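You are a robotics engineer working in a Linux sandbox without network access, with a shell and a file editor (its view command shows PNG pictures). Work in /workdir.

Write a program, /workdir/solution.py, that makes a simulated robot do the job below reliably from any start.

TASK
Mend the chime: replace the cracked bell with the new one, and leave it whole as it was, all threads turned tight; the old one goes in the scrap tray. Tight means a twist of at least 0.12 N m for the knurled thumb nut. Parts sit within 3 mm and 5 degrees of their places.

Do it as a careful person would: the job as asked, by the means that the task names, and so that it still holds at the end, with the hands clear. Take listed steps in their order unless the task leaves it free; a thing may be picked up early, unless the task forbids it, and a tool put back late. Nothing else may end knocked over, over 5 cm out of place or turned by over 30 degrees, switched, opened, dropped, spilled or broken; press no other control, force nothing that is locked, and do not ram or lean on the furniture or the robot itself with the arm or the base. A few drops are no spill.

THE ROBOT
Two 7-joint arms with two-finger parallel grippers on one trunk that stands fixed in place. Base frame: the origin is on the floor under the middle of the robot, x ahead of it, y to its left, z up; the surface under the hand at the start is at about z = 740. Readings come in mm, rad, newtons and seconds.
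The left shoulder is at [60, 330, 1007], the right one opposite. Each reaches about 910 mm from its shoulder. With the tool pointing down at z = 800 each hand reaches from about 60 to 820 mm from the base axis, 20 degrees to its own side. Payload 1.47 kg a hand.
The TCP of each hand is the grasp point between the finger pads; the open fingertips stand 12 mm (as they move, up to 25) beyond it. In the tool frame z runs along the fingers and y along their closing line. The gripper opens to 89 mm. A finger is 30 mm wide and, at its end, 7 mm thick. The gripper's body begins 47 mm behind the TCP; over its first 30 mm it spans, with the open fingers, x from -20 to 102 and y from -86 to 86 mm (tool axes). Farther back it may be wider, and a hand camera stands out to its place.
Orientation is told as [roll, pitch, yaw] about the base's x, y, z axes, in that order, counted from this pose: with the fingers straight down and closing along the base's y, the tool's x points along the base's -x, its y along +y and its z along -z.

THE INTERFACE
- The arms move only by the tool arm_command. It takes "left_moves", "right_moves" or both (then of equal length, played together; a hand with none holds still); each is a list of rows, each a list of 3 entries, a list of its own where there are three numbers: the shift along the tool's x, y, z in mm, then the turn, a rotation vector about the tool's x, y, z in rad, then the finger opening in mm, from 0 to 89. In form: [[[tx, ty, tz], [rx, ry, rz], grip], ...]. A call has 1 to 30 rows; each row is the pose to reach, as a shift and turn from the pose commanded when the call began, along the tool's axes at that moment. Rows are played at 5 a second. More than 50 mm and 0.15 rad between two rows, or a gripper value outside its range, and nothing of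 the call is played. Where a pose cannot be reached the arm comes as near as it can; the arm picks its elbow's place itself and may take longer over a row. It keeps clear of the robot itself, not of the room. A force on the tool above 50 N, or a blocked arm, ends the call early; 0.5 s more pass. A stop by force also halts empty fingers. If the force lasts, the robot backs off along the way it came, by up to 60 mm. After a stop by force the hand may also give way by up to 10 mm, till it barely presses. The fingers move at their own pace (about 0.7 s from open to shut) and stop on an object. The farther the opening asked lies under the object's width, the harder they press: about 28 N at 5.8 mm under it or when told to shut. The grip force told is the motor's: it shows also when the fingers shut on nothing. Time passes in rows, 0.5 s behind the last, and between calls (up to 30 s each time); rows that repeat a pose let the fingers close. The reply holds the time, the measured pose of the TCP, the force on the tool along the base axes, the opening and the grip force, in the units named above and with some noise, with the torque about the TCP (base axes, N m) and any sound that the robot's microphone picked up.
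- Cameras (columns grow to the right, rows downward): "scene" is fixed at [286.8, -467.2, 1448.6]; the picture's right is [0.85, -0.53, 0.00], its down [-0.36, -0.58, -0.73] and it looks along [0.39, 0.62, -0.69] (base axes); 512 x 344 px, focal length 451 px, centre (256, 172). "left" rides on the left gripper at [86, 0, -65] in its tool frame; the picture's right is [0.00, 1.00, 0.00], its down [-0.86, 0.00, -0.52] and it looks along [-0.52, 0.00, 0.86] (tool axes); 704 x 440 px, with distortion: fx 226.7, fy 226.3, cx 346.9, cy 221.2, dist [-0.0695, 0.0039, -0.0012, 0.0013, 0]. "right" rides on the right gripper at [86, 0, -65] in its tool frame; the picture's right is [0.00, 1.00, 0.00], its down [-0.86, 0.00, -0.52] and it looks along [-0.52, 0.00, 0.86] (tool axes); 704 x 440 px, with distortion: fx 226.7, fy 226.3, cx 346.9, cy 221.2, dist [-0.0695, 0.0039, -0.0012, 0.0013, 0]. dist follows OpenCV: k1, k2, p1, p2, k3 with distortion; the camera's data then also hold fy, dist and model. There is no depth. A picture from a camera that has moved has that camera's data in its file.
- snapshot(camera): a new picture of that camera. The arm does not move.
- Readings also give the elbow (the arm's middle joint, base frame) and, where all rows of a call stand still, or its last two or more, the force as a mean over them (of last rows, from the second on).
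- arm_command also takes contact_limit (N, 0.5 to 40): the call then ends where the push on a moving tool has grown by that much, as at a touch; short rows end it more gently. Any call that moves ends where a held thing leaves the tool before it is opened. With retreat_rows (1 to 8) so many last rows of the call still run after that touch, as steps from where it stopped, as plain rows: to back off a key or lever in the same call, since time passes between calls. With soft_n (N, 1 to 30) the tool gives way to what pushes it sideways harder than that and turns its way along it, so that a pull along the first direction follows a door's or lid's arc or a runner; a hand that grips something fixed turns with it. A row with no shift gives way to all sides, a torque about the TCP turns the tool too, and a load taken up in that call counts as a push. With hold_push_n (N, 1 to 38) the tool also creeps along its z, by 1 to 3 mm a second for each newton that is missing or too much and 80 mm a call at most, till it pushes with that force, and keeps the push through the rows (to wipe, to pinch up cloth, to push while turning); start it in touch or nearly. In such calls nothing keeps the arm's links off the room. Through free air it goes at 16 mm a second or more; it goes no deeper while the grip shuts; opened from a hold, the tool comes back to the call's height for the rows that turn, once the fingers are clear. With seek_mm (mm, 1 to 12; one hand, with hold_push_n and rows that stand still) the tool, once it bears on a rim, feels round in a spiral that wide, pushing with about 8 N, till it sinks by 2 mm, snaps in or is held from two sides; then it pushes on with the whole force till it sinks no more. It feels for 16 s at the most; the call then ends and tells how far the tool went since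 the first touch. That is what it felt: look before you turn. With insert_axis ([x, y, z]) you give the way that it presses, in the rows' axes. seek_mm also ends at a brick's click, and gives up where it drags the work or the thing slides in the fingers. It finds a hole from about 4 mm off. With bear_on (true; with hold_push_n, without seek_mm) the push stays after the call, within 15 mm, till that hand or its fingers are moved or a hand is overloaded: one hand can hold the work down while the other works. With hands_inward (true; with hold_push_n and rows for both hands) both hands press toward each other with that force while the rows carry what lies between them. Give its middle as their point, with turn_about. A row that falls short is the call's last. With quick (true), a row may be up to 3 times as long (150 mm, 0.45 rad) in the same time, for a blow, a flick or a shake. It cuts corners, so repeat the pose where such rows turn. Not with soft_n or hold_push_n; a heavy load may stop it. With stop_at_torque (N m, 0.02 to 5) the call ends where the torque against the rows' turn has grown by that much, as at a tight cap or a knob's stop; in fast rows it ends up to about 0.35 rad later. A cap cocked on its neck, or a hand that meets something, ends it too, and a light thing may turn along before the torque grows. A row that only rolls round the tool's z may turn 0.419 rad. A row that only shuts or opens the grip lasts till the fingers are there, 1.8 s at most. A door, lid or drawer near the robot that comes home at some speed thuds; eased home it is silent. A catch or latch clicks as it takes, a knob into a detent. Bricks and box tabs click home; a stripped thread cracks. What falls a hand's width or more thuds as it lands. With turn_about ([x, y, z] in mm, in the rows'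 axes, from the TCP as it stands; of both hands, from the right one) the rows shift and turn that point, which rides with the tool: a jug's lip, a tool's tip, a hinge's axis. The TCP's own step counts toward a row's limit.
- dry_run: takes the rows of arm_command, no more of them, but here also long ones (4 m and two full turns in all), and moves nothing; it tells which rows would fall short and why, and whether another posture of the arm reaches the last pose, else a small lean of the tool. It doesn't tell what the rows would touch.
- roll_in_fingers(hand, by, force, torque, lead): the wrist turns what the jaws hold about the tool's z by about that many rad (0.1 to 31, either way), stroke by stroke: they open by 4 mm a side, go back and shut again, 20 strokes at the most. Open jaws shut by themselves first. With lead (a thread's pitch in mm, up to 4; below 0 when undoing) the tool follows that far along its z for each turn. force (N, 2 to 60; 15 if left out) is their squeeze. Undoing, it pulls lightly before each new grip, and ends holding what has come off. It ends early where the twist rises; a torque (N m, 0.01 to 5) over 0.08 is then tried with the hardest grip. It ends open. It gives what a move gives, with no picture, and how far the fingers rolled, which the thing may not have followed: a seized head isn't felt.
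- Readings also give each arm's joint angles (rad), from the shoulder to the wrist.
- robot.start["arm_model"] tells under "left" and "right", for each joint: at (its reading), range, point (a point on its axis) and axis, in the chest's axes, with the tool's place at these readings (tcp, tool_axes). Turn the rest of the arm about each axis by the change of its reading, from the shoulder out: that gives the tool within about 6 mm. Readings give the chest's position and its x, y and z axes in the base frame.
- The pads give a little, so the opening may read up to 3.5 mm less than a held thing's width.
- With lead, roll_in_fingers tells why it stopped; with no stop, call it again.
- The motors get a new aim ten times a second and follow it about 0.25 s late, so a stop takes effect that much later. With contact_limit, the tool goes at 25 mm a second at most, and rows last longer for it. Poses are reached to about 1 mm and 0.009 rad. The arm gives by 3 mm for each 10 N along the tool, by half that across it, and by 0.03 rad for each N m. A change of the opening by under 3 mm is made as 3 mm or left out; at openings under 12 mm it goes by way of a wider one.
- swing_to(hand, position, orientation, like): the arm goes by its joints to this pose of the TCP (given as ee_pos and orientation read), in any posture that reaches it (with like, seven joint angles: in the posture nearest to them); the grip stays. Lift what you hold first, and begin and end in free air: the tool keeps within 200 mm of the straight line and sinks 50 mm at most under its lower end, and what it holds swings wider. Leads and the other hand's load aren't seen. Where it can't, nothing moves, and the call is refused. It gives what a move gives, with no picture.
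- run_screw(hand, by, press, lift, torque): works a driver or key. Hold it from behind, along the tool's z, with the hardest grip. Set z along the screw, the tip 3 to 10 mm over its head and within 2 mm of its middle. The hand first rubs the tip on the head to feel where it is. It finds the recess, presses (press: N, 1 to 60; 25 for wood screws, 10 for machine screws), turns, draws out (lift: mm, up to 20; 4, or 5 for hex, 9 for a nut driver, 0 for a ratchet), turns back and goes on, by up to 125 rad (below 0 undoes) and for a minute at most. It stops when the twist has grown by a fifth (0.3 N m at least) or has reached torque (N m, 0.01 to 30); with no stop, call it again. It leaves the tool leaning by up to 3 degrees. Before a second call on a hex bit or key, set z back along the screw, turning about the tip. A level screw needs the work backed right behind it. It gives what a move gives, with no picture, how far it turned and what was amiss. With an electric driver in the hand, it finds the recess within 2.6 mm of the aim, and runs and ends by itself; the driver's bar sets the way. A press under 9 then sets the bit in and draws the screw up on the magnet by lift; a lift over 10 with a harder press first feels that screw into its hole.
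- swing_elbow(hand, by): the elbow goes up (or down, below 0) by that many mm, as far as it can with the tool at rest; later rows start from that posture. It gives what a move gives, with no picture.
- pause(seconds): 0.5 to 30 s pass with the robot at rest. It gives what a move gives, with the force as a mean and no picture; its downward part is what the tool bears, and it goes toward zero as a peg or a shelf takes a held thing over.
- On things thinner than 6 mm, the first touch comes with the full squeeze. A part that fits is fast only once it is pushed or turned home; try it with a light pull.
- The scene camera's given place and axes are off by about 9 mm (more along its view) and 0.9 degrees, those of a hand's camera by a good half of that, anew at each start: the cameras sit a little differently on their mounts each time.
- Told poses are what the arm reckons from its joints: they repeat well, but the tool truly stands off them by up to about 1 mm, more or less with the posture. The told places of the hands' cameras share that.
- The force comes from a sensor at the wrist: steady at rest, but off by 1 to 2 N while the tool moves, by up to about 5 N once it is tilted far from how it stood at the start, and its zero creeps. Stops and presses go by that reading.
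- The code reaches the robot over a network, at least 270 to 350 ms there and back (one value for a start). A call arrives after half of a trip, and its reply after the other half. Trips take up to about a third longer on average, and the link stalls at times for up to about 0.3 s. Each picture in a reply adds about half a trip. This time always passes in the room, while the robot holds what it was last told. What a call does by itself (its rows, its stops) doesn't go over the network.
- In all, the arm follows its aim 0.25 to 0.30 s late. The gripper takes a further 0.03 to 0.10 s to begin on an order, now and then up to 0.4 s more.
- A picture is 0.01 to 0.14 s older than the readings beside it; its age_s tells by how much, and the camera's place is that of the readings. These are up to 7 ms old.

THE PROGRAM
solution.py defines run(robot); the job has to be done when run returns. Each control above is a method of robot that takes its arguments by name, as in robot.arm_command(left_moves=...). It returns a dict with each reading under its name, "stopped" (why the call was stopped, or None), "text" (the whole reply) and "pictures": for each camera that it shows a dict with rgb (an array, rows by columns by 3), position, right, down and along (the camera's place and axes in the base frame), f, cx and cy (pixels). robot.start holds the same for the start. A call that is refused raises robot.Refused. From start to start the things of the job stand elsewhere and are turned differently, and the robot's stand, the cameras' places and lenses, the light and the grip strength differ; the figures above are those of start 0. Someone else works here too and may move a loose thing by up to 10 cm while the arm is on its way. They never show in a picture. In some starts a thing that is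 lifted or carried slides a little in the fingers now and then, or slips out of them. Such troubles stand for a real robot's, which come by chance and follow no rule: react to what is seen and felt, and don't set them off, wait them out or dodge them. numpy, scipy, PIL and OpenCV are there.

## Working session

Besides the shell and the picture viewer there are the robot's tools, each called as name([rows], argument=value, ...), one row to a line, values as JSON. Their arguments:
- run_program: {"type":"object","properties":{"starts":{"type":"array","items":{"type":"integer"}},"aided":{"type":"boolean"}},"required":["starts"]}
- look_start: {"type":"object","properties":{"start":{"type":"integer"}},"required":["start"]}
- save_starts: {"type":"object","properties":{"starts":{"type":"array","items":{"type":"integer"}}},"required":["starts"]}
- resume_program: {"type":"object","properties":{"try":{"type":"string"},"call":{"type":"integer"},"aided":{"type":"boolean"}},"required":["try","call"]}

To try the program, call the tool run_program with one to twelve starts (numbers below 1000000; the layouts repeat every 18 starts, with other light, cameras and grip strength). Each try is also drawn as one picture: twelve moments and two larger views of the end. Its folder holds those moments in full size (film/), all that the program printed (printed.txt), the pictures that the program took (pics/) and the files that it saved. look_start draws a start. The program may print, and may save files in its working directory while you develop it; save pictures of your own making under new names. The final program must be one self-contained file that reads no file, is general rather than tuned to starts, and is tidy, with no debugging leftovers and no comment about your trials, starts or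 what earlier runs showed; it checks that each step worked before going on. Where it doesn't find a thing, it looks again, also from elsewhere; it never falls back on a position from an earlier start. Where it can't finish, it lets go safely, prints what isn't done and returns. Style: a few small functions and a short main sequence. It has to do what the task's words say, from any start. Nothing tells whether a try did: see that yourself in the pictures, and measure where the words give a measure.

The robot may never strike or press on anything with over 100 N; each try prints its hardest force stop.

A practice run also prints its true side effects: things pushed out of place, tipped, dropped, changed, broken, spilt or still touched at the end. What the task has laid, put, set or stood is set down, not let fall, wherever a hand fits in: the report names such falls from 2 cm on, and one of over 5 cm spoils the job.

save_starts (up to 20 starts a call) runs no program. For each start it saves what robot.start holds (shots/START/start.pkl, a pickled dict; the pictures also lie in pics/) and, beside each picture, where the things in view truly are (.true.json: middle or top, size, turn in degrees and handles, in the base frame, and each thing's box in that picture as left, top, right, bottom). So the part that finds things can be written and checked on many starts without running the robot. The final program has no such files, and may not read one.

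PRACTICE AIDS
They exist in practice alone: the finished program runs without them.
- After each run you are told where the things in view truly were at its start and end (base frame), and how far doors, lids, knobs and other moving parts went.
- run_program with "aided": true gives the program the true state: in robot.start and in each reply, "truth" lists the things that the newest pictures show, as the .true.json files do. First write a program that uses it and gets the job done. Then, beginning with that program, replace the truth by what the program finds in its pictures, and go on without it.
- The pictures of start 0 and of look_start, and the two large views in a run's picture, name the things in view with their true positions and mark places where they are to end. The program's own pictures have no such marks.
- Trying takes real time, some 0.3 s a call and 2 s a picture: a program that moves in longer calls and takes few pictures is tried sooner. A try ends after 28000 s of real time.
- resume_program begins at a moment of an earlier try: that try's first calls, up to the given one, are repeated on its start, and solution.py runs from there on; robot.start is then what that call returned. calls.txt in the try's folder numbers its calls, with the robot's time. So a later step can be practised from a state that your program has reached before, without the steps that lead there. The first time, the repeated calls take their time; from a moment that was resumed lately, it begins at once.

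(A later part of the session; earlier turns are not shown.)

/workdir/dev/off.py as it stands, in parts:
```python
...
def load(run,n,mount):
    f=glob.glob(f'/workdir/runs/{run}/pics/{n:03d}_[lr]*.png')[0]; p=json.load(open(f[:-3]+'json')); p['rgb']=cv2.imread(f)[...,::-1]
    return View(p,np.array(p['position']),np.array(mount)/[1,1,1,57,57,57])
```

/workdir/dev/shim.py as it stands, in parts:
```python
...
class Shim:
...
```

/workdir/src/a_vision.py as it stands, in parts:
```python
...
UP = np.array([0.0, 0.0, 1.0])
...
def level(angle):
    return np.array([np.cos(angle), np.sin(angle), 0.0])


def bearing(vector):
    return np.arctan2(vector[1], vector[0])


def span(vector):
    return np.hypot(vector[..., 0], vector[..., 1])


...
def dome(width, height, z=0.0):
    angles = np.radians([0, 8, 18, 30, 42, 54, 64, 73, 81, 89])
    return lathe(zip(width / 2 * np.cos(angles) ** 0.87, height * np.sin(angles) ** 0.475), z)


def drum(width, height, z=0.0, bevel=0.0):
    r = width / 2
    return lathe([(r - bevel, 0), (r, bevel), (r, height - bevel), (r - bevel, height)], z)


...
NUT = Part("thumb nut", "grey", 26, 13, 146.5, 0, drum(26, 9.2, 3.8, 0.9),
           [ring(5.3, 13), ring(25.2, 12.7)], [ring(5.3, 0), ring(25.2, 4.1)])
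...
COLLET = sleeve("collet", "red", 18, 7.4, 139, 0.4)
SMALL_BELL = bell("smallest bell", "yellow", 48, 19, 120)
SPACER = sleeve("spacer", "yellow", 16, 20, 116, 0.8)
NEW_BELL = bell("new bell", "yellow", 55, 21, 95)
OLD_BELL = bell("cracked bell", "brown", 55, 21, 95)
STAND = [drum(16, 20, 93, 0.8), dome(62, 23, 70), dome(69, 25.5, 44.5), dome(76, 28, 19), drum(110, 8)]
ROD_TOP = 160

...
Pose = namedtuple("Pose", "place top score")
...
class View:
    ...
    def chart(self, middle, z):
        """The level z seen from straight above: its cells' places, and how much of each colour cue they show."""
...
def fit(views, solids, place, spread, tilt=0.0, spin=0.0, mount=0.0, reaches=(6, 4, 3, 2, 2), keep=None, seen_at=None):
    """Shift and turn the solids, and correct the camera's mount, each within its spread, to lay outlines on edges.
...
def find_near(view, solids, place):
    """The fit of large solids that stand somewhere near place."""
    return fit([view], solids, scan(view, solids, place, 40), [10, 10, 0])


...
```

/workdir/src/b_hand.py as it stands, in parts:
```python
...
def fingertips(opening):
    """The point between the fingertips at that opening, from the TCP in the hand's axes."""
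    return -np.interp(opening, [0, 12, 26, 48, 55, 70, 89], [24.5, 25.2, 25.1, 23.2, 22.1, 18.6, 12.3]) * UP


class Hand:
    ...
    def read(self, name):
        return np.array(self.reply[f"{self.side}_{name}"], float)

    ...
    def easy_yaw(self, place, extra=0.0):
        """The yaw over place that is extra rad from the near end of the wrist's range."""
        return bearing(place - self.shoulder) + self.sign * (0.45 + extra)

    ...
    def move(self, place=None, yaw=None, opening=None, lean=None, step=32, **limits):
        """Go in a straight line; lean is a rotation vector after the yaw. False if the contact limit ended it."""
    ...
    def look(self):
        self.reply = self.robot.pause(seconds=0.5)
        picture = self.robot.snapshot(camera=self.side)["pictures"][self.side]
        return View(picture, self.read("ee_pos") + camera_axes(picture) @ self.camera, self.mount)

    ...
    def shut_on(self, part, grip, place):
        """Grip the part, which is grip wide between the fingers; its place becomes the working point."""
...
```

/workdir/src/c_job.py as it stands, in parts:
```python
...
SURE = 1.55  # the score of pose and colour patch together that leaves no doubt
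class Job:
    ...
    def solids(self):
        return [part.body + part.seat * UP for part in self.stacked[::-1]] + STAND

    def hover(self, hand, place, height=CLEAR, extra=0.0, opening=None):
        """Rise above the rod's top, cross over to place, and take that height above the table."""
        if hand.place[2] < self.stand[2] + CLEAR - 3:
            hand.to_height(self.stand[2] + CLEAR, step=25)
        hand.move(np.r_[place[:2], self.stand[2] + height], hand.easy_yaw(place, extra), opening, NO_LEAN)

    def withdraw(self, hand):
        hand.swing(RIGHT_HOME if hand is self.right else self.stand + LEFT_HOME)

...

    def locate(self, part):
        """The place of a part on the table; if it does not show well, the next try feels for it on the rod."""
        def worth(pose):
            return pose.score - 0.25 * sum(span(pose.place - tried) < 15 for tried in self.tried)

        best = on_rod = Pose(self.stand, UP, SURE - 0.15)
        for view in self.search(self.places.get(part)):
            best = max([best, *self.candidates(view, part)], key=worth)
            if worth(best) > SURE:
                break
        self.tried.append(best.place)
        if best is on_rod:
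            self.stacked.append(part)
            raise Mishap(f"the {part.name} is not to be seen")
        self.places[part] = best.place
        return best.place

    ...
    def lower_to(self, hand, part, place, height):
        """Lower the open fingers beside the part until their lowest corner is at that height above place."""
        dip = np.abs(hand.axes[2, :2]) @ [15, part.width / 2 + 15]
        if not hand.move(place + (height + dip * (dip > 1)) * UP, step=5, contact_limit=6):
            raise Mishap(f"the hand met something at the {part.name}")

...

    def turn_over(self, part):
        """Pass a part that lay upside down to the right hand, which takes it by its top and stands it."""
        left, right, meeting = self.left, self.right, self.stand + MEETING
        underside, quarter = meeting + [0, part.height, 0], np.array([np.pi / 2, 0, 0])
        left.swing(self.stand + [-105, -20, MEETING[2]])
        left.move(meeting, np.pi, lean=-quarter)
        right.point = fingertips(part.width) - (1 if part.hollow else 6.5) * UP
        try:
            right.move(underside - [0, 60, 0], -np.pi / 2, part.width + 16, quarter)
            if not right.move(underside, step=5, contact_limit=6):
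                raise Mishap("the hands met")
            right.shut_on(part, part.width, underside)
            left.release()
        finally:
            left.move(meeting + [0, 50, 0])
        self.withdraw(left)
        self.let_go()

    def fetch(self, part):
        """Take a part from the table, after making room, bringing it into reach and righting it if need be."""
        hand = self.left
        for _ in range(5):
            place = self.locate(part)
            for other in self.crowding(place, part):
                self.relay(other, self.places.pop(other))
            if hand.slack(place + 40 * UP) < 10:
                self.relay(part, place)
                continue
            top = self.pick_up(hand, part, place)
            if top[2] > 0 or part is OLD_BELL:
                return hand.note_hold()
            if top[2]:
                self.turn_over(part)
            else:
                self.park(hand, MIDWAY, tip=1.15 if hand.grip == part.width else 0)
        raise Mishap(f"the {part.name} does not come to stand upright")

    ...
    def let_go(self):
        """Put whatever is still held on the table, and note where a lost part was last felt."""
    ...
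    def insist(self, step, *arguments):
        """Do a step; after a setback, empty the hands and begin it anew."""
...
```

View /workdir/dev/z.png

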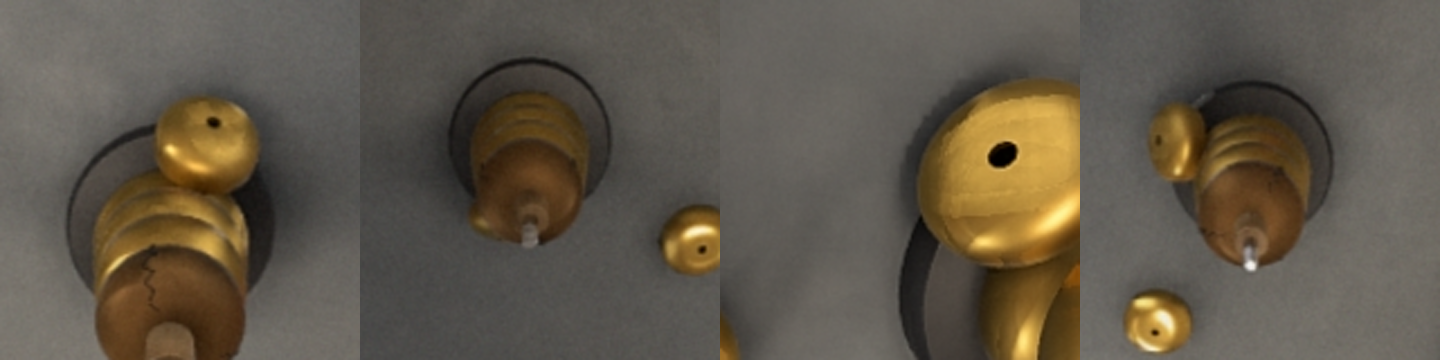

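View /workdir/dev/sheet_3005.png

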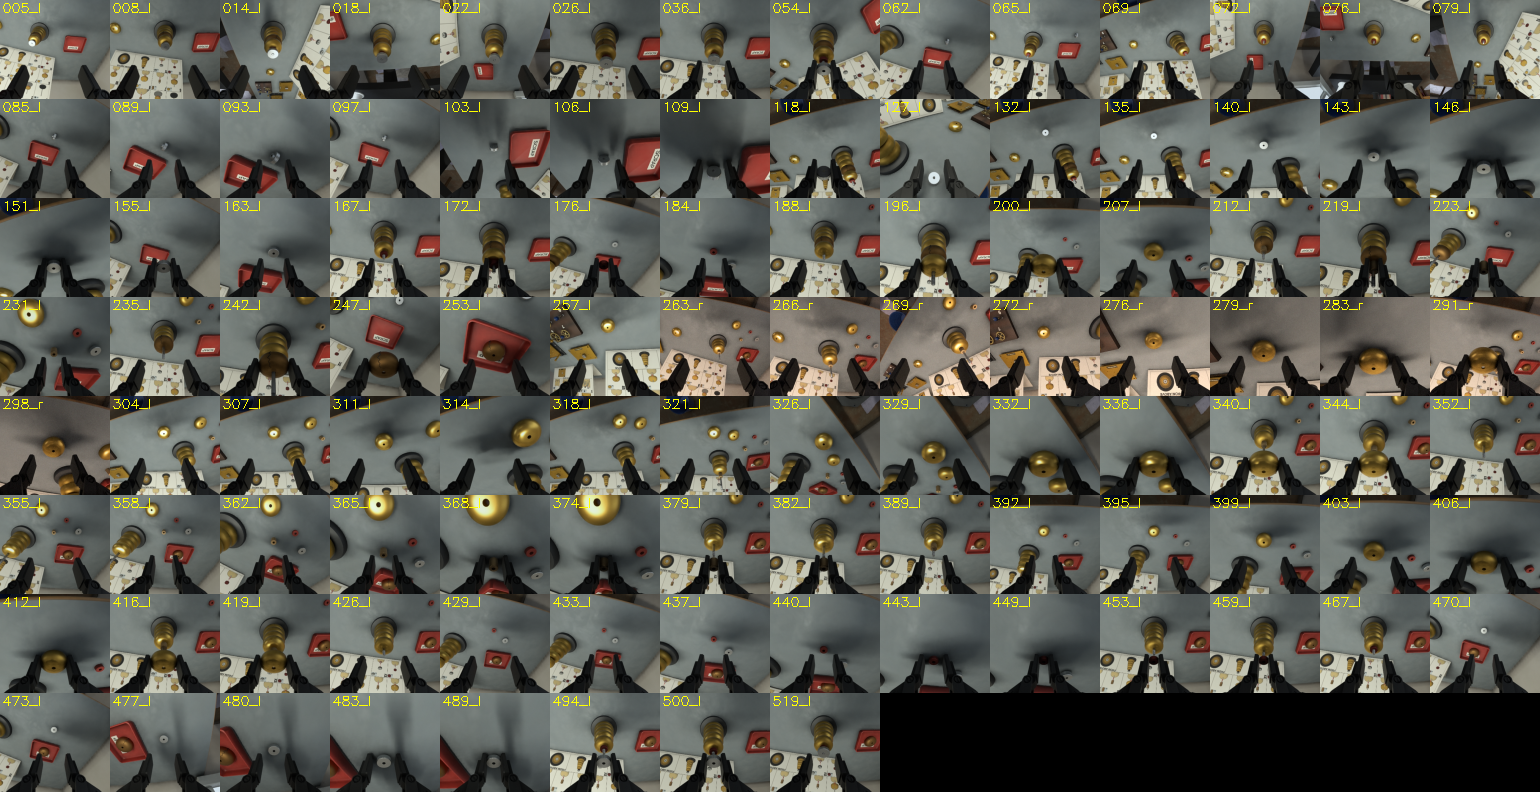

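View /workdir/dev/sheet_3008.png

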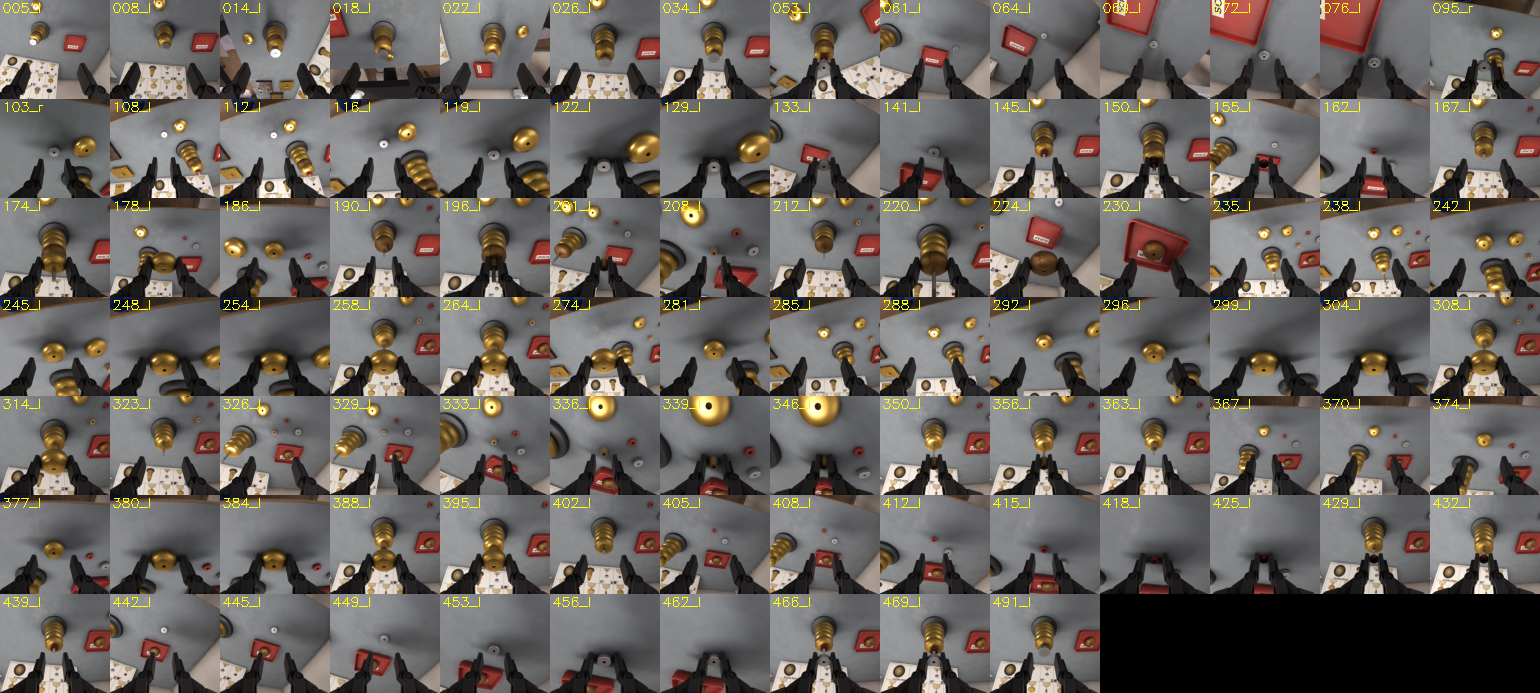

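```bash
cd /workdir && cat mk.sh; cat exp2.sh; cat src/z_dev.py; echo ------; cat dev/e_res2.py; echo -----; cat dev/off.py; wc -l src/*
```

```text
#!/bin/bash
# usage: mk.sh [dev]
cd /workdir; cat src/a_vision.py src/b_hand.py src/c_job.py > solution.py
[ "$1" = dev ] && cat src/z_dev.py >> solution.py
python -m py_compile solution.py && wc -l solution.py; rm -rf __pycache__
#!/bin/bash
cd /workdir; cat src/a_vision.py src/b_hand.py src/c_job.py dev/shim.py - src/z_dev.py > solution.py; python -m py_compile solution.py; rm -rf __pycache__


# ---- development wrapper (not part of the final program)
import pickle as _pk, traceback as _tb, sys as _sys
_log = open('log.txt', 'w', buffering=1); _S = dict(t=0, n=0, call=0, last=None, hands=[])
np.set_printoptions(precision=2, suppress=True, linewidth=200)
def _say(*a): print(f"[{_S['call']}|{_S['t']:.0f}]", *a, file=_log)
def _where(): return '>'.join(f.name for f in _tb.extract_stack() if f.name not in ('run', 'call', 'wrap', '_where', 'insist', '<module>', '<lambda>', '<genexpr>', '__init__') and 'solution' in f.filename)
class _Proxy:
    def __init__(s, r): s.r, s.start, s.Refused = r, r.start, r.Refused
    def __getattr__(s, name):
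        def call(**kw):
            r = getattr(s.r, name)(**kw); _S['call'] += 1
            if name == 'snapshot':
                _S['n'] += 1; _pk.dump(dict(r, reading=_S['last'], mount=[h.mount for h in _S['hands']], point=[h.point for h in _S['hands']]), open(f"s{_S['n']:03d}_{(['x', 'x'] + _where().split('>'))[-2]}.pkl", 'wb')); _say('pic', _S['n'], _where(), *[f"{t['name'][:9]}{[round(c) for c in t['centre']]}t{t['tilt']}" for t in r.get('truth', []) if 'centre' in t and t['centre'][2] < 770 and 'tray' not in t['name'] and t['centre'][1] > -330])
                return r
            _S['t'], _S['last'] = r['time'], {k: v for k, v in r.items() if k != 'pictures'}
            side = 'right' if 'right_moves' in kw or kw.get('hand') == 'right' else 'left'
            extra = [l.replace("; the commanded pose now lies on the row's line, as far along as the tool got", '').replace('the force on the tool changed by as much as was asked', 'touch') for l in r['text'].split('\n') if not l.startswith(('left_', 'right_', 'chest', 'time', 'left joints', 'right joints'))]
            F = np.array(r[side+'_wrist_force'])
            if name != 'pause' or extra: _say('mv', side[0], _where(), np.array(r[side+'_ee_pos']), np.array(r[side+'_orientation']), 'F', F, 'w', r[side+'_width'], 'gf', r[side+'_gripper_force'], 'el', round(r[side+'_elbow'][1]), *extra)
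            return r
        return call
_mi = Mishap.__init__
def _minit(s, *a): _mi(s, *a); _say('MISHAP', _where(), *a); print(f"[{_S['call']}|{_S['t']:.0f}] mishap:", *a)
Mishap.__init__ = _minit
_fit = fit
def fit(views, solids, place, spread, *a, **k):
    o = _fit(views, solids, place, spread, *a, **k)
    if not _S.get('quiet'): _say('fit', _where().rsplit('>', 1)[0], o.place, 'd', o.place-place, f'tilt {o.tilt:.1f} m {o.match:.2f}', f"c {o.contrast:.2f}", *([o.mount*[1,1,1,57,57,57]] if k.get('mount') else []))
    return o
_lp = Hand.load_pose
def _load_pose(s, view):
    o = _lp(s, view); _say('HOLD', s.load.name, 'point', s.point, *[f'{f.place} t{f.tilt:.1f} m{f.match:.2f}' for f in o]); return o
Hand.load_pose = _load_pose
_ji = Job.__init__
def _jinit(s, r): _ji(s, r); _S['hands'] = s.left, s.right
Job.__init__ = _jinit
_sight = sight
def sight(*a):
    _S['quiet'] = True; o = _sight(*a); _S['quiet'] = False; _say('sight', _where().rsplit('>', 1)[0], a[1].name, o.place, o.top, f'{o.score:.2f}'); return o
_de = Job.descend
def _descend(s, *a):
    o = _de(s, *a); _say('DESCENDED', a[1].name, *o); return o
Job.descend = _descend
_tp = try_pose
def try_pose(*a):
    q = _S.get('quiet'); _S['quiet'] = True; o = _tp(*a); _S['quiet'] = q
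    if not q: _say('pose', _where().split('>')[-2 - ('listcomp' in _where())], a[1].name, o.place, o.top, f'{o.score:.2f}')
    return o
_run = run
def run(robot):
    _run(_Proxy(robot))
------
def run(robot):
    robot = Shim(robot); job = Job(robot); h = job.left
    if robot.start['time'] > 270: job.stand = np.array([618.68, 39.87, 740.]); h.mount = np.array([2.32, -1.12, 8.66, -.55 / 57, .61 / 57, -.15 / 57])
    else: job.stand = np.array([618.84, 40.47, 740.]); h.mount = np.array([.73, .3, 6.25, .13 / 57, .28 / 57, -.5 / 57])
    job.stacked = [OLD_BELL, SPACER, SMALL_BELL, COLLET]
    job.places = {NUT: np.array([560, 220, 740.])}; job.tray = job.stand + [60, 220, 4]
    try: job.insist(job.take_off, NUT)
    except Mishap as e: print('failed', e)
    job.withdraw(h)
-----
import sys,json,glob,types,cv2,numpy as np
np.set_printoptions(precision=2,suppress=True,linewidth=200)
M=types.ModuleType('M'); sys.modules['M']=M
exec(''.join(open(f'/workdir/src/{n}.py').read() for n in('a_vision','b_hand','c_job')),M.__dict__)
from M import *
def load(run,n,mount):
    f=glob.glob(f'/workdir/runs/{run}/pics/{n:03d}_[lr]*.png')[0]; p=json.load(open(f[:-3]+'json')); p['rgb']=cv2.imread(f)[...,::-1]
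    return View(p,np.array(p['position']),np.array(mount)/[1,1,1,57,57,57])
  289 src/a_vision.py
  162 src/b_hand.py
  439 src/c_job.py
   53 src/z_dev.py
  943 total
```

```bash
cd /workdir && cat dev/t40.py; echo ----; cat dev/shim.py; echo ----; cat dev/lg.sh; ls runs/054_start3002/pics | grep png | tr '\n' ' ' | head -c 2500; echo; sed -n 160,200p runs/054_start3002/calls.txt
```

```text
import sys; sys.path.insert(0,'/workdir/dev')
from off import *
run='050_start2012'
class J: stacked=[OLD_BELL, SPACER, SMALL_BELL, COLLET, NUT]
sol=Job.solids(J); st=np.array([620,40,740.])
V=[load(run,n,[0]*6) for n in (5,9,15,19,23,27)]
f=fit(V,sol,st,[3,3,0],mount=4,reaches=(6,6,4,3,2,2),seen_at=[find_near(v,sol,st).place for v in V]); print(f)
mount=f.mount*[1,1,1,57,57,57]; print(mount)
P=np.array([555,236,740.]); T=[]
for n in (68,71,76,79,82,94,98,101,132,135,139):
    v=load(run,n,mount)
    print(n, *[f'{p.place[:2]} {p.score:.2f} |' for p in (try_pose(v,NUT,t,P,8) for t in (UP,-UP))], sight(v,NUT,P,8))
    if n in (76,79,82,139):
        c=v.pixels(P+7*UP); im=cv2.imread(f'/workdir/runs/{run}/pics/{n:03d}_left.png'); x,y=np.int32(c)-45
        im=cv2.resize(im[y:y+90,x:x+90],None,fx=4,fy=4,interpolation=cv2.INTER_CUBIC)
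        p=try_pose(v,NUT,-UP,P,8)
        for u in v.outline([s+p.place for s in resting(NUT,-UP)])[1]: cv2.circle(im,tuple(np.int32((u-[x,y]+.5)*4)),1,(0,255,0),-1)
        T.append(im)
cv2.imwrite('/workdir/dev/z.png',np.hstack(T))
----

# ---- experiment shim
import pickle
np.set_printoptions(precision=2, suppress=True, linewidth=200)
class Shim:
    def __init__(s, r):
        s.r, s.Refused = r, r.Refused
        base = pickle.load(open('/workdir/shots/0/start.pkl', 'rb'))
        s.start = dict(r.pause(seconds=0.5)); s.start['arm_model'] = base['arm_model']
        s.start['pictures'] = {k: r.snapshot(camera=k)['pictures'][k] for k in ('left', 'right')}
    def __getattr__(s, n): return getattr(s.r, n)
def true(robot, name, cam='left'):
    return [(t.get('centre'), t.get('tilt')) for t in robot.snapshot(camera=cam)['truth'] if name in t['name']]
def extra(r): return ' '.join(l for l in r['text'].split('\n') if not l.startswith(('left_', 'right_', 'chest', 'time', 'left joints', 'right joints')))[:170]
def tr(robot, name, tag=None, h=None):
    r = robot.snapshot(camera='left')
    if tag: pickle.dump(dict(r, reading=h.reply, mount=[h.mount], point=[h.point]), open(f'x_{tag}.pkl', 'wb'))
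    return [(t['centre'], t['tilt'], t['yaw'], t['foot_top_z']) for t in r['truth'] if name in t['name']]
def st(h, *a): print(*a, 'at', h.place, 'F', h.read('wrist_force'), 'w', h.read('width'), 'J', h.read('joint angles'), 'el', h.read('elbow').round(), extra(h.reply)[:90])
----
#!/bin/bash
# usage: lg.sh run from to [grep-pattern]
awk -F'[][|]' -v a=$2 -v b=$3 '$2>=a && $2<=b' /workdir/runs/$1/log.txt | grep -E "${4:-.}" | sed -E 's/ hardest press of base, trunk or arm so far: ([0-9]+) N/ HP\1/; s/ stops so far: [0-9]+, the hardest at ([0-9]+) N/ ST\1/; s/(put_on|take_off|scrap)>take>//; s/>(to_height>)?move / /; s/stopped in row ([0-9]+) \([a-z ]+\)/row\1/; s/ +/ /g; s/\[ /[/g; s/; the commanded pose is now the measured one//; s/>_minit//' | cut -c1-${W:-190}
000_left.png 000_right.png 000_scene.png 005_left.png 008_left.png 014_left.png 018_left.png 022_left.png 026_left.png 034_left.png 052_left.png 060_left.png 063_left.png 067_left.png 071_left.png 075_left.png 079_left.png 085_left.png 088_left.png 092_left.png 103_left.png 112_left.png 117_left.png 121_left.png 125_left.png 128_left.png 131_left.png 138_left.png 142_left.png 150_left.png 154_left.png 161_left.png 166_left.png 173_left.png 178_left.png 185_left.png 191_left.png 195_left.png 198_left.png 201_left.png 204_left.png 207_left.png 213_left.png 222_left.png 225_left.png 229_left.png 232_left.png 235_left.png 238_left.png 243_right.png 246_right.png 249_right.png 252_right.png 256_right.png 259_right.png 263_right.png 271_right.png 278_right.png 284_left.png 288_left.png 292_left.png 295_left.png 298_left.png 301_left.png 305_left.png 308_left.png 313_left.png 321_left.png 325_left.png 328_left.png 331_left.png 334_left.png 337_left.png 342_right.png 346_right.png 349_right.png 352_right.png 359_right.png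 367_right.png 372_left.png 376_left.png 379_left.png 382_left.png 392_left.png 397_right.png 401_right.png 404_right.png 407_right.png 416_right.png 423_right.png 428_left.png 432_left.png 435_left.png 438_left.png 448_left.png 451_left.png 454_left.png 457_left.png 460_left.png 463_left.png 468_left.png 479_left.png 482_left.png 485_left.png 488_left.png 491_left.png 494_left.png 499_right.png 503_right.png 506_right.png 509_right.png 520_left.png 525_right.png 532_right.png 535_right.png 538_right.png 548_right.png 555_right.png 561_left.png 565_left.png 569_left.png 572_left.png 575_left.png 578_left.png 581_left.png 584_left.png 590_left.png 600_left.png 603_left.png 606_left.png 609_left.png 612_left.png 615_left.png 619_right.png 624_right.png 627_right.png 630_right.png 638_right.png 645_right.png 650_left.png 654_left.png 657_left.png 661_left.png 
160 476.9 s arm_command
161 478.2 s pause
162 478.5 s snapshot
163 482.0 s arm_command
164 483.7 s arm_command
165 485.3 s arm_command
166 486.6 s arm_command
167 487.9 s pause
168 488.3 s snapshot
169 490.5 s arm_command
170 491.8 s pause
171 492.2 s snapshot
172 495.1 s arm_command
173 496.5 s pause
174 496.9 s snapshot
175 502.1 s arm_command
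176 503.4 s pause
177 503.8 s snapshot
178 507.7 s arm_command
179 509.0 s pause
180 509.4 s snapshot
181 513.4 s arm_command
182 514.7 s pause
183 515.1 s snapshot
184 520.2 s arm_command
185 525.1 s arm_command
186 526.2 s arm_command
187 527.6 s pause
188 528.1 s snapshot
189 531.5 s arm_command
190 532.8 s arm_command
191 534.2 s arm_command
192 535.8 s arm_command
193 537.5 s arm_command
194 539.2 s arm_command
195 541.1 s arm_command
196 542.6 s pause
197 543.0 s snapshot
198 545.1 s arm_command
199 546.5 s pause
200 546.8 s snapshot
```

```bash
cd /workdir && cat > dev/t41.py <<'EOF'
import sys; sys.path.insert(0,'/workdir/dev')
from off import *
run='054_start3002'
class J: stacked=[OLD_BELL, SPACER, SMALL_BELL, COLLET, NUT]
sol=Job.solids(J); st=np.array([620,40,740.])
V=[load(run,n,[0]*6) for n in (5,8,14,18,22,26)]
f=fit(V,sol,st,[3,3,0],mount=4,reaches=(6,6,4,3,2,2),seen_at=[find_near(v,sol,st).place for v in V]); print(f)
mount=f.mount*[1,1,1,57,57,57]; print(mount); st=f.place
T=[]
for n in (166,173,178,185,191,195,198,201,204,207,213,222):
    v=load(run,n,mount); print(n, v.told[0]-st)
    im=cv2.imread(f'/workdir/runs/{run}/pics/{n:03d}_left.png'); im=cv2.resize(im[20:420,100:600],(375,300),interpolation=cv2.INTER_AREA)
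    cv2.putText(im,str(n),(2,16),0,0.6,(0,255,255),2); T.append(im)
cv2.imwrite('/workdir/dev/z.png',np.vstack([np.hstack(T[i:i+4]) for i in (0,4,8)]))
EOF
python dev/t41.py
```

```text
Fit(place=array([620.27,  39.01, 740.  ]), tilt=np.float64(0.0), spin=np.float64(0.0), mount=array([-0.11, -0.52, -6.39,  0.  ,  0.01, -0.  ]), match=np.float64(0.8399803052683407), contrast=np.float32(0.69714975))
[-0.11 -0.52 -6.39  0.19  0.41 -0.15]
166 [-186.37  156.59  262.9 ]
173 [-186.17  155.99  134.4 ]
178 [-86.37   1.89 260.4 ]
185 [-86.37   1.99 208.3 ]
191 [-178.87   60.19  261.3 ]
195 [-146.47   58.39  348.4 ]
198 [-163.97  -88.91  348.5 ]
201 [  0.23 -85.81 348.3 ]
204 [ 86.03   2.29 348.7 ]
207 [ -4.87  85.69 348.8 ]
213 [-86.27   2.49 260.1 ]
222 [-178.97   60.59  259.5 ]
```

View /workdir/dev/z.png

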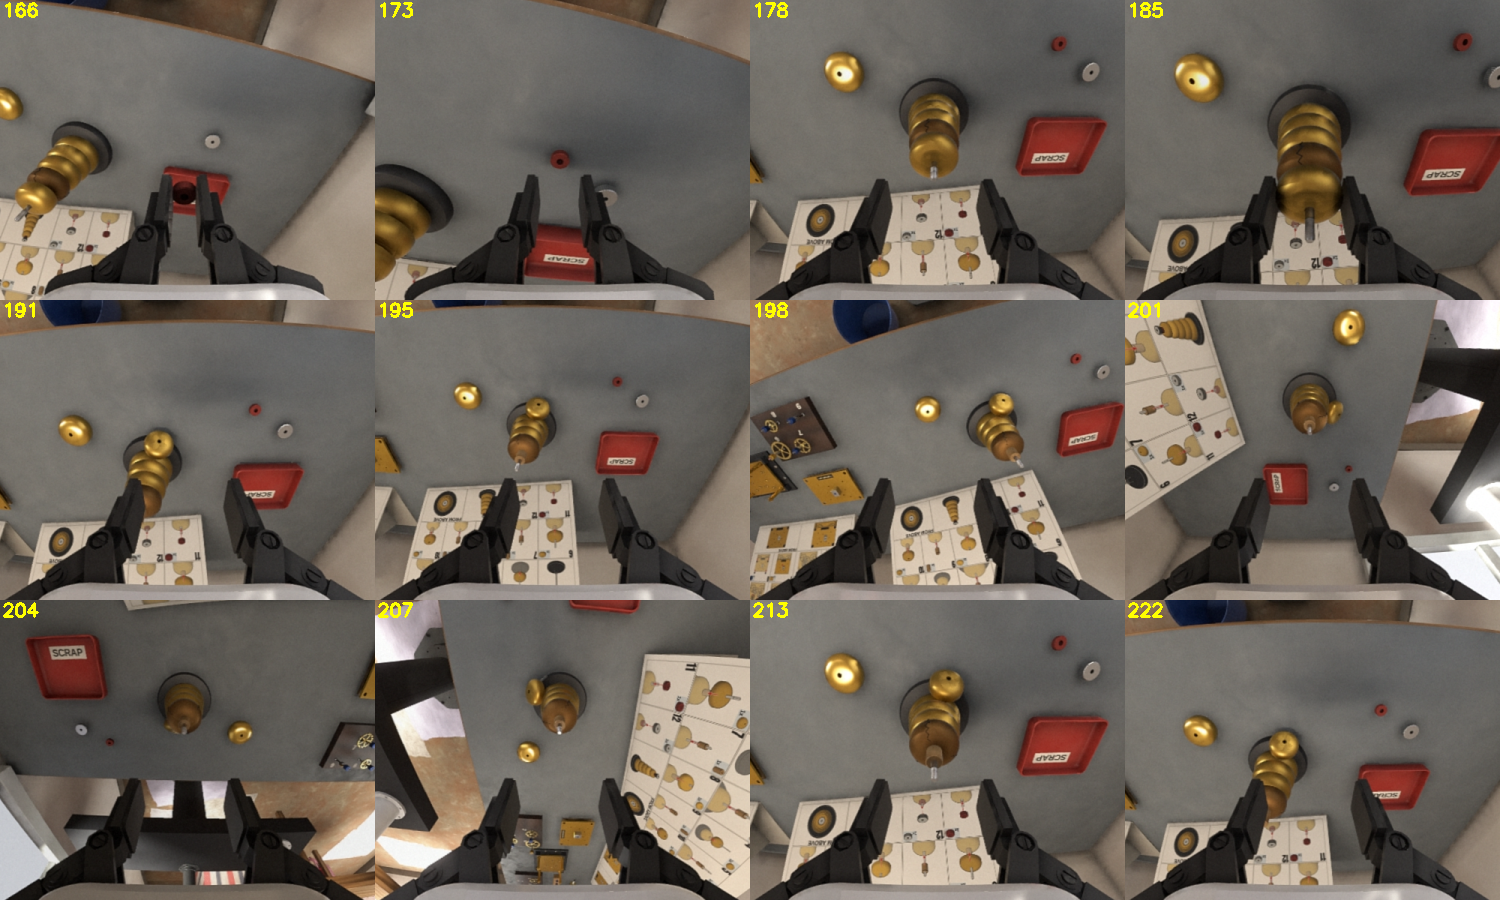

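```bash
cd /workdir && cp -r src src_v4 && python - <<'EOF'
import re
p='src/a_vision.py'; s=open(p).read()
s=s.replace('''STAND = [drum(16, 20, 93, 0.8), dome(62, 23, 70), dome(69, 25.5, 44.5), dome(76, 28, 19), drum(110, 8)]
''','''FOOT = 55  # the radius of the stand's foot
STAND = [drum(16, 20, 93, 0.8), dome(62, 23, 70), dome(69, 25.5, 44.5), dome(76, 28, 19), drum(2 * FOOT, 8)]
''')
open(p,'w').write(s)
p='src/c_job.py'; s=open(p).read()
s=s.replace('''    def locate(self, part):
''','''    def on_foot(self, part):
        """The pose of a part that is caught on the stand's foot, by its colour as seen from straight above the rod."""
        hand = self.left
        self.hover(hand, self.stand, 260, 3.2)
        hand.move(hand.place + (self.stand - hand.look().told[0]) * [1, 1, 0])
        cells, cues = hand.look().chart(self.stand, self.stand[2] + 20)
        band = np.abs(span(cells - self.stand) - FOOT + 6) < 5
        side = cues[part.cue][band] @ (cells[band] - self.stand) / band.sum()
        shows = span(side) > part.width / 25
        return Pose(self.stand + FOOT * level(bearing(side)), UP, shows * (SURE + 0.3))

    def locate(self, part):
''')
s=s.replace('''            if worth(best) > SURE:
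                break
        self.tried''','''            if worth(best) > SURE:
                break
        else:
            best = max(best, self.on_foot(part), key=worth)
        self.tried''')
s=s.replace('''    def turn_over(self, part):
''','''    def clear_foot(self, part, place):
        """Grip a part that is caught on the foot, leaning away from the stack, draw it out and put it on the table."""
        hand, inward = self.left, bearing(self.stand - place)
        place = self.stand - FOOT * level(inward) + 4 * UP
        extra = np.clip((inward - hand.easy_yaw(place) + 0.5) % (2 * np.pi) - 0.5, -0.2, 5.5)
        hand.point = fingertips(part.width)
        self.hover(hand, place, extra=extra, opening=part.width + 16)
        hand.move(lean=0.25 * level(inward - np.pi / 2))
        self.lower_to(hand, part, place, 2)
        hand.shut_on(part, part.width, place)
        hand.move(hand.place - 25 * level(inward) + 8 * UP, step=4)
        self.let_go()

    def turn_over(self, part):
''')
s=s.replace('''            place = self.locate(part)
            for other''','''            place = self.locate(part)
            if span(place - self.stand) < FOOT + 5:
                self.clear_foot(part, place)
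                continue
            for other''')
open(p,'w').write(s)
EOF
diff src_v4/c_job.py src/c_job.py | head -60
python - <<'EOF'
import pickle
s=pickle.load(open('/workdir/shots/0/start.pkl','rb')); print(s['arm_model']['left']['range'])
import numpy as np
from scipy.spatial.transform import Rotation as R
# lean check: inward=+x, top should go to -x
print(R.from_rotvec(0.25*np.array([0,-1,0])).apply([0,0,1]))
EOF
cat > dev/e_foot.py <<'EOF'
def run(robot):
    robot = Shim(robot); job = Job(robot); h = job.left
    job.stand = np.array([620.27, 39.01, 740.]); h.mount = np.array([-.11, -.52, -6.39, .19 / 57, .41 / 57, -.15 / 57])
    job.stacked = [OLD_BELL, SPACER]
    job.places = {NUT: job.stand + [-65, 220, 0], COLLET: job.stand + [-100, 158, 0], SMALL_BELL: job.stand + [-93, 58, 0], NEW_BELL: job.stand + [-40, -140, 0]}
    for t in robot.snapshot(camera='left')['truth']: print(t['name'], t.get('centre'), t.get('tilt'))
    try: job.insist(job.take_off, SMALL_BELL)
    except Mishap as e: print('failed', e)
    job.withdraw(h)
EOF
./exp2.sh < dev/e_foot.py
```

```text
135a136,146
>     def on_foot(self, part):
>         """The pose of a part that is caught on the stand's foot, by its colour as seen from straight above the rod."""
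>         hand = self.left
>         self.hover(hand, self.stand, 260, 3.2)
>         hand.move(hand.place + (self.stand - hand.look().told[0]) * [1, 1, 0])
>         cells, cues = hand.look().chart(self.stand, self.stand[2] + 20)
>         band = np.abs(span(cells - self.stand) - FOOT + 6) < 5
>         side = cues[part.cue][band] @ (cells[band] - self.stand) / band.sum()
>         shows = span(side) > part.width / 25
>         return Pose(self.stand + FOOT * level(bearing(side)), UP, shows * (SURE + 0.3))
> 
145a157,158
>         else:
>             best = max(best, self.on_foot(part), key=worth)
229a243,255
>     def clear_foot(self, part, place):
>         """Grip a part that is caught on the foot, leaning away from the stack, draw it out and put it on the table."""
>         hand, inward = self.left, bearing(self.stand - place)
>         place = self.stand - FOOT * level(inward) + 4 * UP
>         extra = np.clip((inward - hand.easy_yaw(place) + 0.5) % (2 * np.pi) - 0.5, -0.2, 5.5)
>         hand.point = fingertips(part.width)
>         self.hover(hand, place, extra=extra, opening=part.width + 16)
>         hand.move(lean=0.25 * level(inward - np.pi / 2))
>         self.lower_to(hand, part, place, 2)
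>         hand.shut_on(part, part.width, place)
>         hand.move(hand.place - 25 * level(inward) + 8 * UP, step=4)
>         self.let_go()
> 
252a279,281
>             if span(place - self.stand) < FOOT + 5:
>                 self.clear_foot(part, place)
>                 continue
[[-3.05433, 3.05433], [-2.02458, 2.05949], [-3.05433, 3.05433], [-0.05236, 3.15905], [-3.05433, 3.05433], [-1.65806, 3.10669], [-3.05433, 3.05433]]
[-0.24740396  0.          0.96891242]
```

resume_program(try="054_start3002", call=174, aided=true)

```text
start 3002: the program ran to its end; ended at 643 s after 82 calls; force stops 0; side effects: none; picture: runs/055_start3002/film.png
truly, at the start (base frame, mm): largest bell middle [620.0, 40.0, 773.0], turned -90.0 degrees; second largest bell middle [620.0, 40.0, 797.0], turned -90.0 degrees; middle bell middle [620.0, 40.0, 821.0], turned -90.0 degrees; new bell middle [553.0, -87.0, 751.0], turned -14.0 degrees; smallest bell middle [620.0, 40.0, 869.0], turned -90.0 degrees; red fibre collet middle [620.0, 40.0, 883.0], turned -90.0 degrees; knurled thumb nut middle [620.0, 40.0, 893.0], turned -90.0 degrees; cracked bell middle [620.0, 40.0, 845.0], turned -90.0 degrees; scrap top [680.0, 260.0, 744.0], turned -90.0 degrees; fly arbor middle [493.0, -348.0, 777.0], turned -90.0 degrees; warning wheel middle [493.0, -418.0, 777.0], turned -90.0 degrees; pin wheel middle [555.0, -383.0, 777.0], turned -90.0 degrees
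truly, at the end (base frame, mm): largest bell middle [620.0, 40.0, 773.0], turned -90.0 degrees; second largest bell middle [620.0, 40.0, 797.0], turned -90.0 degrees; new bell middle [553.0, -87.0, 751.0], turned -14.0 degrees; smallest bell middle [497.0, 116.0, 749.0], turned -123.0 degrees; red fibre collet middle [520.0, 213.0, 744.0], turned -76.0 degrees; knurled thumb nut middle [554.0, 269.0, 746.0], turned 128.0 degrees; great wheel middle [555.0, -453.0, 777.0], turned -90.0 degrees; warning wheel middle [493.0, -418.0, 777.0], turned -90.0 degrees; pin wheel middle [555.0, -383.0, 777.0], turned -90.0 degrees; front plate with pillars middle [620.0, -610.0, 782.0], turned -90.0 degrees; fly arbor middle [493.0, -348.0, 777.0], turned -90.0 degrees; strike train block middle [525.0, -405.0, 748.0], turned -90.0 degrees; scrap tray middle [680.0, 260.0, 752.0], turned -90.0 degrees; back plate middle [700.0, -395.0, 764.0], turned -90.0 degrees; back plate rest middle [700.0, -395.0, 747.0], turned -90.0 degrees; great wheel middle [555.0, -767.0, 777.0], turned -90.0 degrees
largest bell [620.0, 40.0, 773.0] 0
second largest bell [620.0, 40.0, 797.0] 0
middle bell [620.0, 40.0, 821.0] 0
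new bell [553.0, -87.0, 751.0] 0
boxwood spacer [620.0, 40.0, 866.0] 0
smallest bell [569.0, 58.0, 765.0] 54
red fibre collet [520.0, 213.0, 744.0] 0
knurled thumb nut [554.0, 269.0, 746.0] 0
cracked bell [620.0, 40.0, 845.0] 0
scrap None None
great wheel [555.0, -453.0, 777.0] 0
warning wheel [493.0, -418.0, 777.0] 0
bell stand [620.0, 40.0, 820.0] 0
pin wheel [555.0, -383.0, 777.0] 0
front plate with pillars [620.0, -610.0, 782.0] 0
fly arbor [493.0, -348.0, 777.0] 0
```

```bash
cd /workdir && W=210 dev/lg.sh 055_start3002 0 100 'mv|MISHAP|sight' | grep -v 'search>' | head -70
```

```text
[7|504] sight fetch>locate>candidates smallest bell [555.39 -91.8 740. ] [0. 0. 1.] 0.62
[10|508] sight fetch>locate>candidates smallest bell [555.49 -90.84 740. ] [0. 0. 1.] 0.78
[13|513] sight fetch>locate>candidates smallest bell [554.62 -89.39 740. ] [0. 0. 1.] 0.82
[16|520] sight fetch>locate>candidates smallest bell [553.8 -87.48 740. ] [0. 0. 1.] 0.80
[19|526] sight fetch>locate>candidates smallest bell [551.18 -88.01 740. ] [0. 0. 1.] 0.87
[22|532] sight fetch>locate>candidates smallest bell [551.96 -89.72 740. ] [0. 0. 1.] 0.87
[23|536] mv l fetch>locate>on_foot>hover [620.7 38.1 1025.7] [0. 0. -3.12] F [0. -0.2 -0.2] w 88.7 gf 0.0 el 238
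[26|540] mv l fetch>locate>on_foot [534.7 36.4 1025.5] [0. 0. -3.12] F [-0.3 0.3 -0.4] w 88.7 gf 0.1 el 266
[29|547] mv l fetch>clear_foot>hover [558.3 51. 966. ] [0. 0. 0.89] F [-0.4 0.3 -0.2] w 63.9 gf 0.0 el 280
[30|550] mv l fetch>clear_foot>hover [570.6 58.9 936.8] [0. 0. -0.24] F [-0.1 0.4 -0.1] w 63.9 gf 0.0 el 293
[31|551] mv l fetch>clear_foot [564.8 61.9 935.6] [-0.04 -0.25 -0.23] F [0. 0.7 -0.3] w 63.9 gf 0.0 el 304
[32|558] mv l fetch>clear_foot>lower_to [565.6 61.3 788.7] [-0.04 -0.25 -0.23] F [0. 0.7 -0.1] w 63.9 gf 0.1 el 290
[33|560] mv l fetch>clear_foot>lower_to [565.2 61. 773.5] [-0.04 -0.25 -0.23] F [0.1 0.6 0. ] w 63.9 gf 0.1 el 287
[34|562] mv l fetch>clear_foot>shut_on [565.1 60.9 773.7] [-0.04 -0.25 -0.23] F [-0.1 1. 0.1] w 46.5 gf 27.5 el 287
[35|564] mv l fetch>clear_foot [542.4 71. 781.5] [-0.04 -0.25 -0.23] F [0.3 0.6 -0.7] w 46.5 gf 27.5 el 293
[36|566] mv l fetch>clear_foot>let_go>park>hover [541.3 70.7 943. ] [-0.04 -0.25 -0.23] F [0.5 0.7 -0.9] w 46.5 gf 28.1 el 306
[37|569] mv l fetch>clear_foot>let_go>park>hover [502.1 116.5 943.2] [0. -0. -0.01] F [-0.3 0.4 -1.1] w 46.5 gf 27.7 el 309
[40|572] mv l fetch>clear_foot>let_go>park>hover [502.2 116.3 943.2] [0. -0. -0.01] F [-0.2 0.2 -1.2] w 46.5 gf 28.1 el 309
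[41|574] mv l fetch>clear_foot>let_go>park>set_down [503.1 116.1 789.7] [0. -0. -0.01] F [0.1 0.3 -0.8] w 46.5 gf 27.3 el 308
[42|579] mv l fetch>clear_foot>let_go>park>set_down [502.8 116.3 772. ] [0. -0. -0.01] F [0.1 0.3 -0.3] w 46.5 gf 27.6 el 303 row17: touch
[43|580] mv l fetch>clear_foot>let_go>park>set_down>release [502.8 116.4 772. ] [-0.01 0. -0.01] F [-0.1 0.5 -0.3] w 59.5 gf 0.1 el 305
[44|582] mv l fetch>clear_foot>let_go>park>set_down [502.9 116.4 815.1] [-0.01 0. -0.01] F [0. 0.5 -0.4] w 59.5 gf 0.1 el 308
[46|583] sight fetch>clear_foot>let_go>park>set_down smallest bell [507.29 114.79 740. ] [0. 0. 1.] 0.88
[50|588] sight fetch>locate>candidates smallest bell [507.08 114.6 740. ] [0. 0. 1.] 0.97
[50|588] sight fetch>locate>candidates smallest bell [555.76 -90.99 740. ] [0. 0. 1.] 0.55
[51|590] mv l fetch>pick_up>_descend>descend>hover [507.1 114.8 936.4] [-0.01 0. -0.01] F [-0.5 0.1 -0.5] w 63.5 gf 0.0 el 309
[54|595] mv l fetch>pick_up>_descend>descend>hover [507. 115.3 936.1] [-0. 0. 0.8] F [0.1 0.4 -0.7] w 63.5 gf 0.1 el 307
[55|600] mv l fetch>pick_up>_descend>descend>lower_to [507.2 114.4 853.3] [-0. 0. 0.8] F [-0.2 0.4 -0.7] w 63.5 gf 0.1 el 305
[58|605] mv l fetch>pick_up>_descend>descend>lower_to [508. 115.9 798.1] [-0. 0. 0.8] F [-0.4 0.6 -0.7] w 63.5 gf 0.0 el 303
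[61|609] mv l fetch>pick_up>grasp>lower_to [507.9 115.6 764.1] [-0. 0. 0.8] F [0.1 0.3 -0.5] w 63.5 gf 0.1 el 299
[64|612] mv l fetch>pick_up>grasp>settle [508. 115.6 764.3] [-0. 0. 0.8] F [0. 0.5 -0.2] w 63.5 gf 0.1 el 299
[65|614] mv l fetch>pick_up>grasp>settle [508. 115.6 764.3] [-0. 0. 0.8] F [-0.1 0.8 -0.4] w 63.5 gf 0.1 el 299
[66|615] mv l fetch>pick_up>grasp>settle [508.3 116.7 764.3] [-0. 0. 0.8] F [-0.4 0.5 -0.4] w 63.5 gf 0.2 el 300
[67|616] mv l fetch>pick_up>grasp>shut_on [508.3 116.5 764.3] [-0. 0. 0.8] F [0.1 0.4 -0.3] w 48.0 gf 27.7 el 300
[70|621] mv l take_off>park>hover [508.7 116.6 937.2] [-0. 0. 0.8] F [0. 0.3 -1.3] w 48.0 gf 27.7 el 307
[71|623] mv l take_off>park>hover [498.4 117.1 937.1] [-0. 0. -0.] F [-0.2 0.6 -1.1] w 48.0 gf 28.0 el 308
[74|627] mv l take_off>park>hover [498.5 117.1 937.2] [-0. 0. -0.] F [0.1 0.5 -1.2] w 48.0 gf 27.8 el 308
[75|629] mv l take_off>park>set_down [498.4 116.8 784.4] [-0. 0. -0.] F [-0.5 0.5 -1.2] w 48.0 gf 27.9 el 306
[76|634] mv l take_off>park>set_down [499.1 116.5 764.4] [-0. 0. -0.] F [-0.2 0.2 -0.4] w 48.0 gf 27.7 el 304 row20: touch
[77|635] mv l take_off>park>set_down>release [499.1 116.5 764.4] [-0. 0. -0.] F [-0.2 0.4 -0.3] w 60.5 gf 0.1 el 304
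[78|636] mv l take_off>park>set_down [498.5 117.3 809.4] [-0. 0. -0.] F [0.1 0.2 -0.2] w 60.5 gf 0.0 el 308
[80|638] sight take_off>park>set_down smallest bell [498.48 115.09 740. ] [0. 0. 1.] 0.89
[81|641] mv l withdraw>swing [499.1 116.8 994.5] [-0. 0. -0.] F [-0.2 0.3 -0.6] w 60.5 gf 0.1 el 308
[82|643] mv l withdraw>swing [520.2 259.3 1059.7] [0. -0. 0.29] F [0. 0.3 -0.3] w 60.5 gf 0.0 el 327
```

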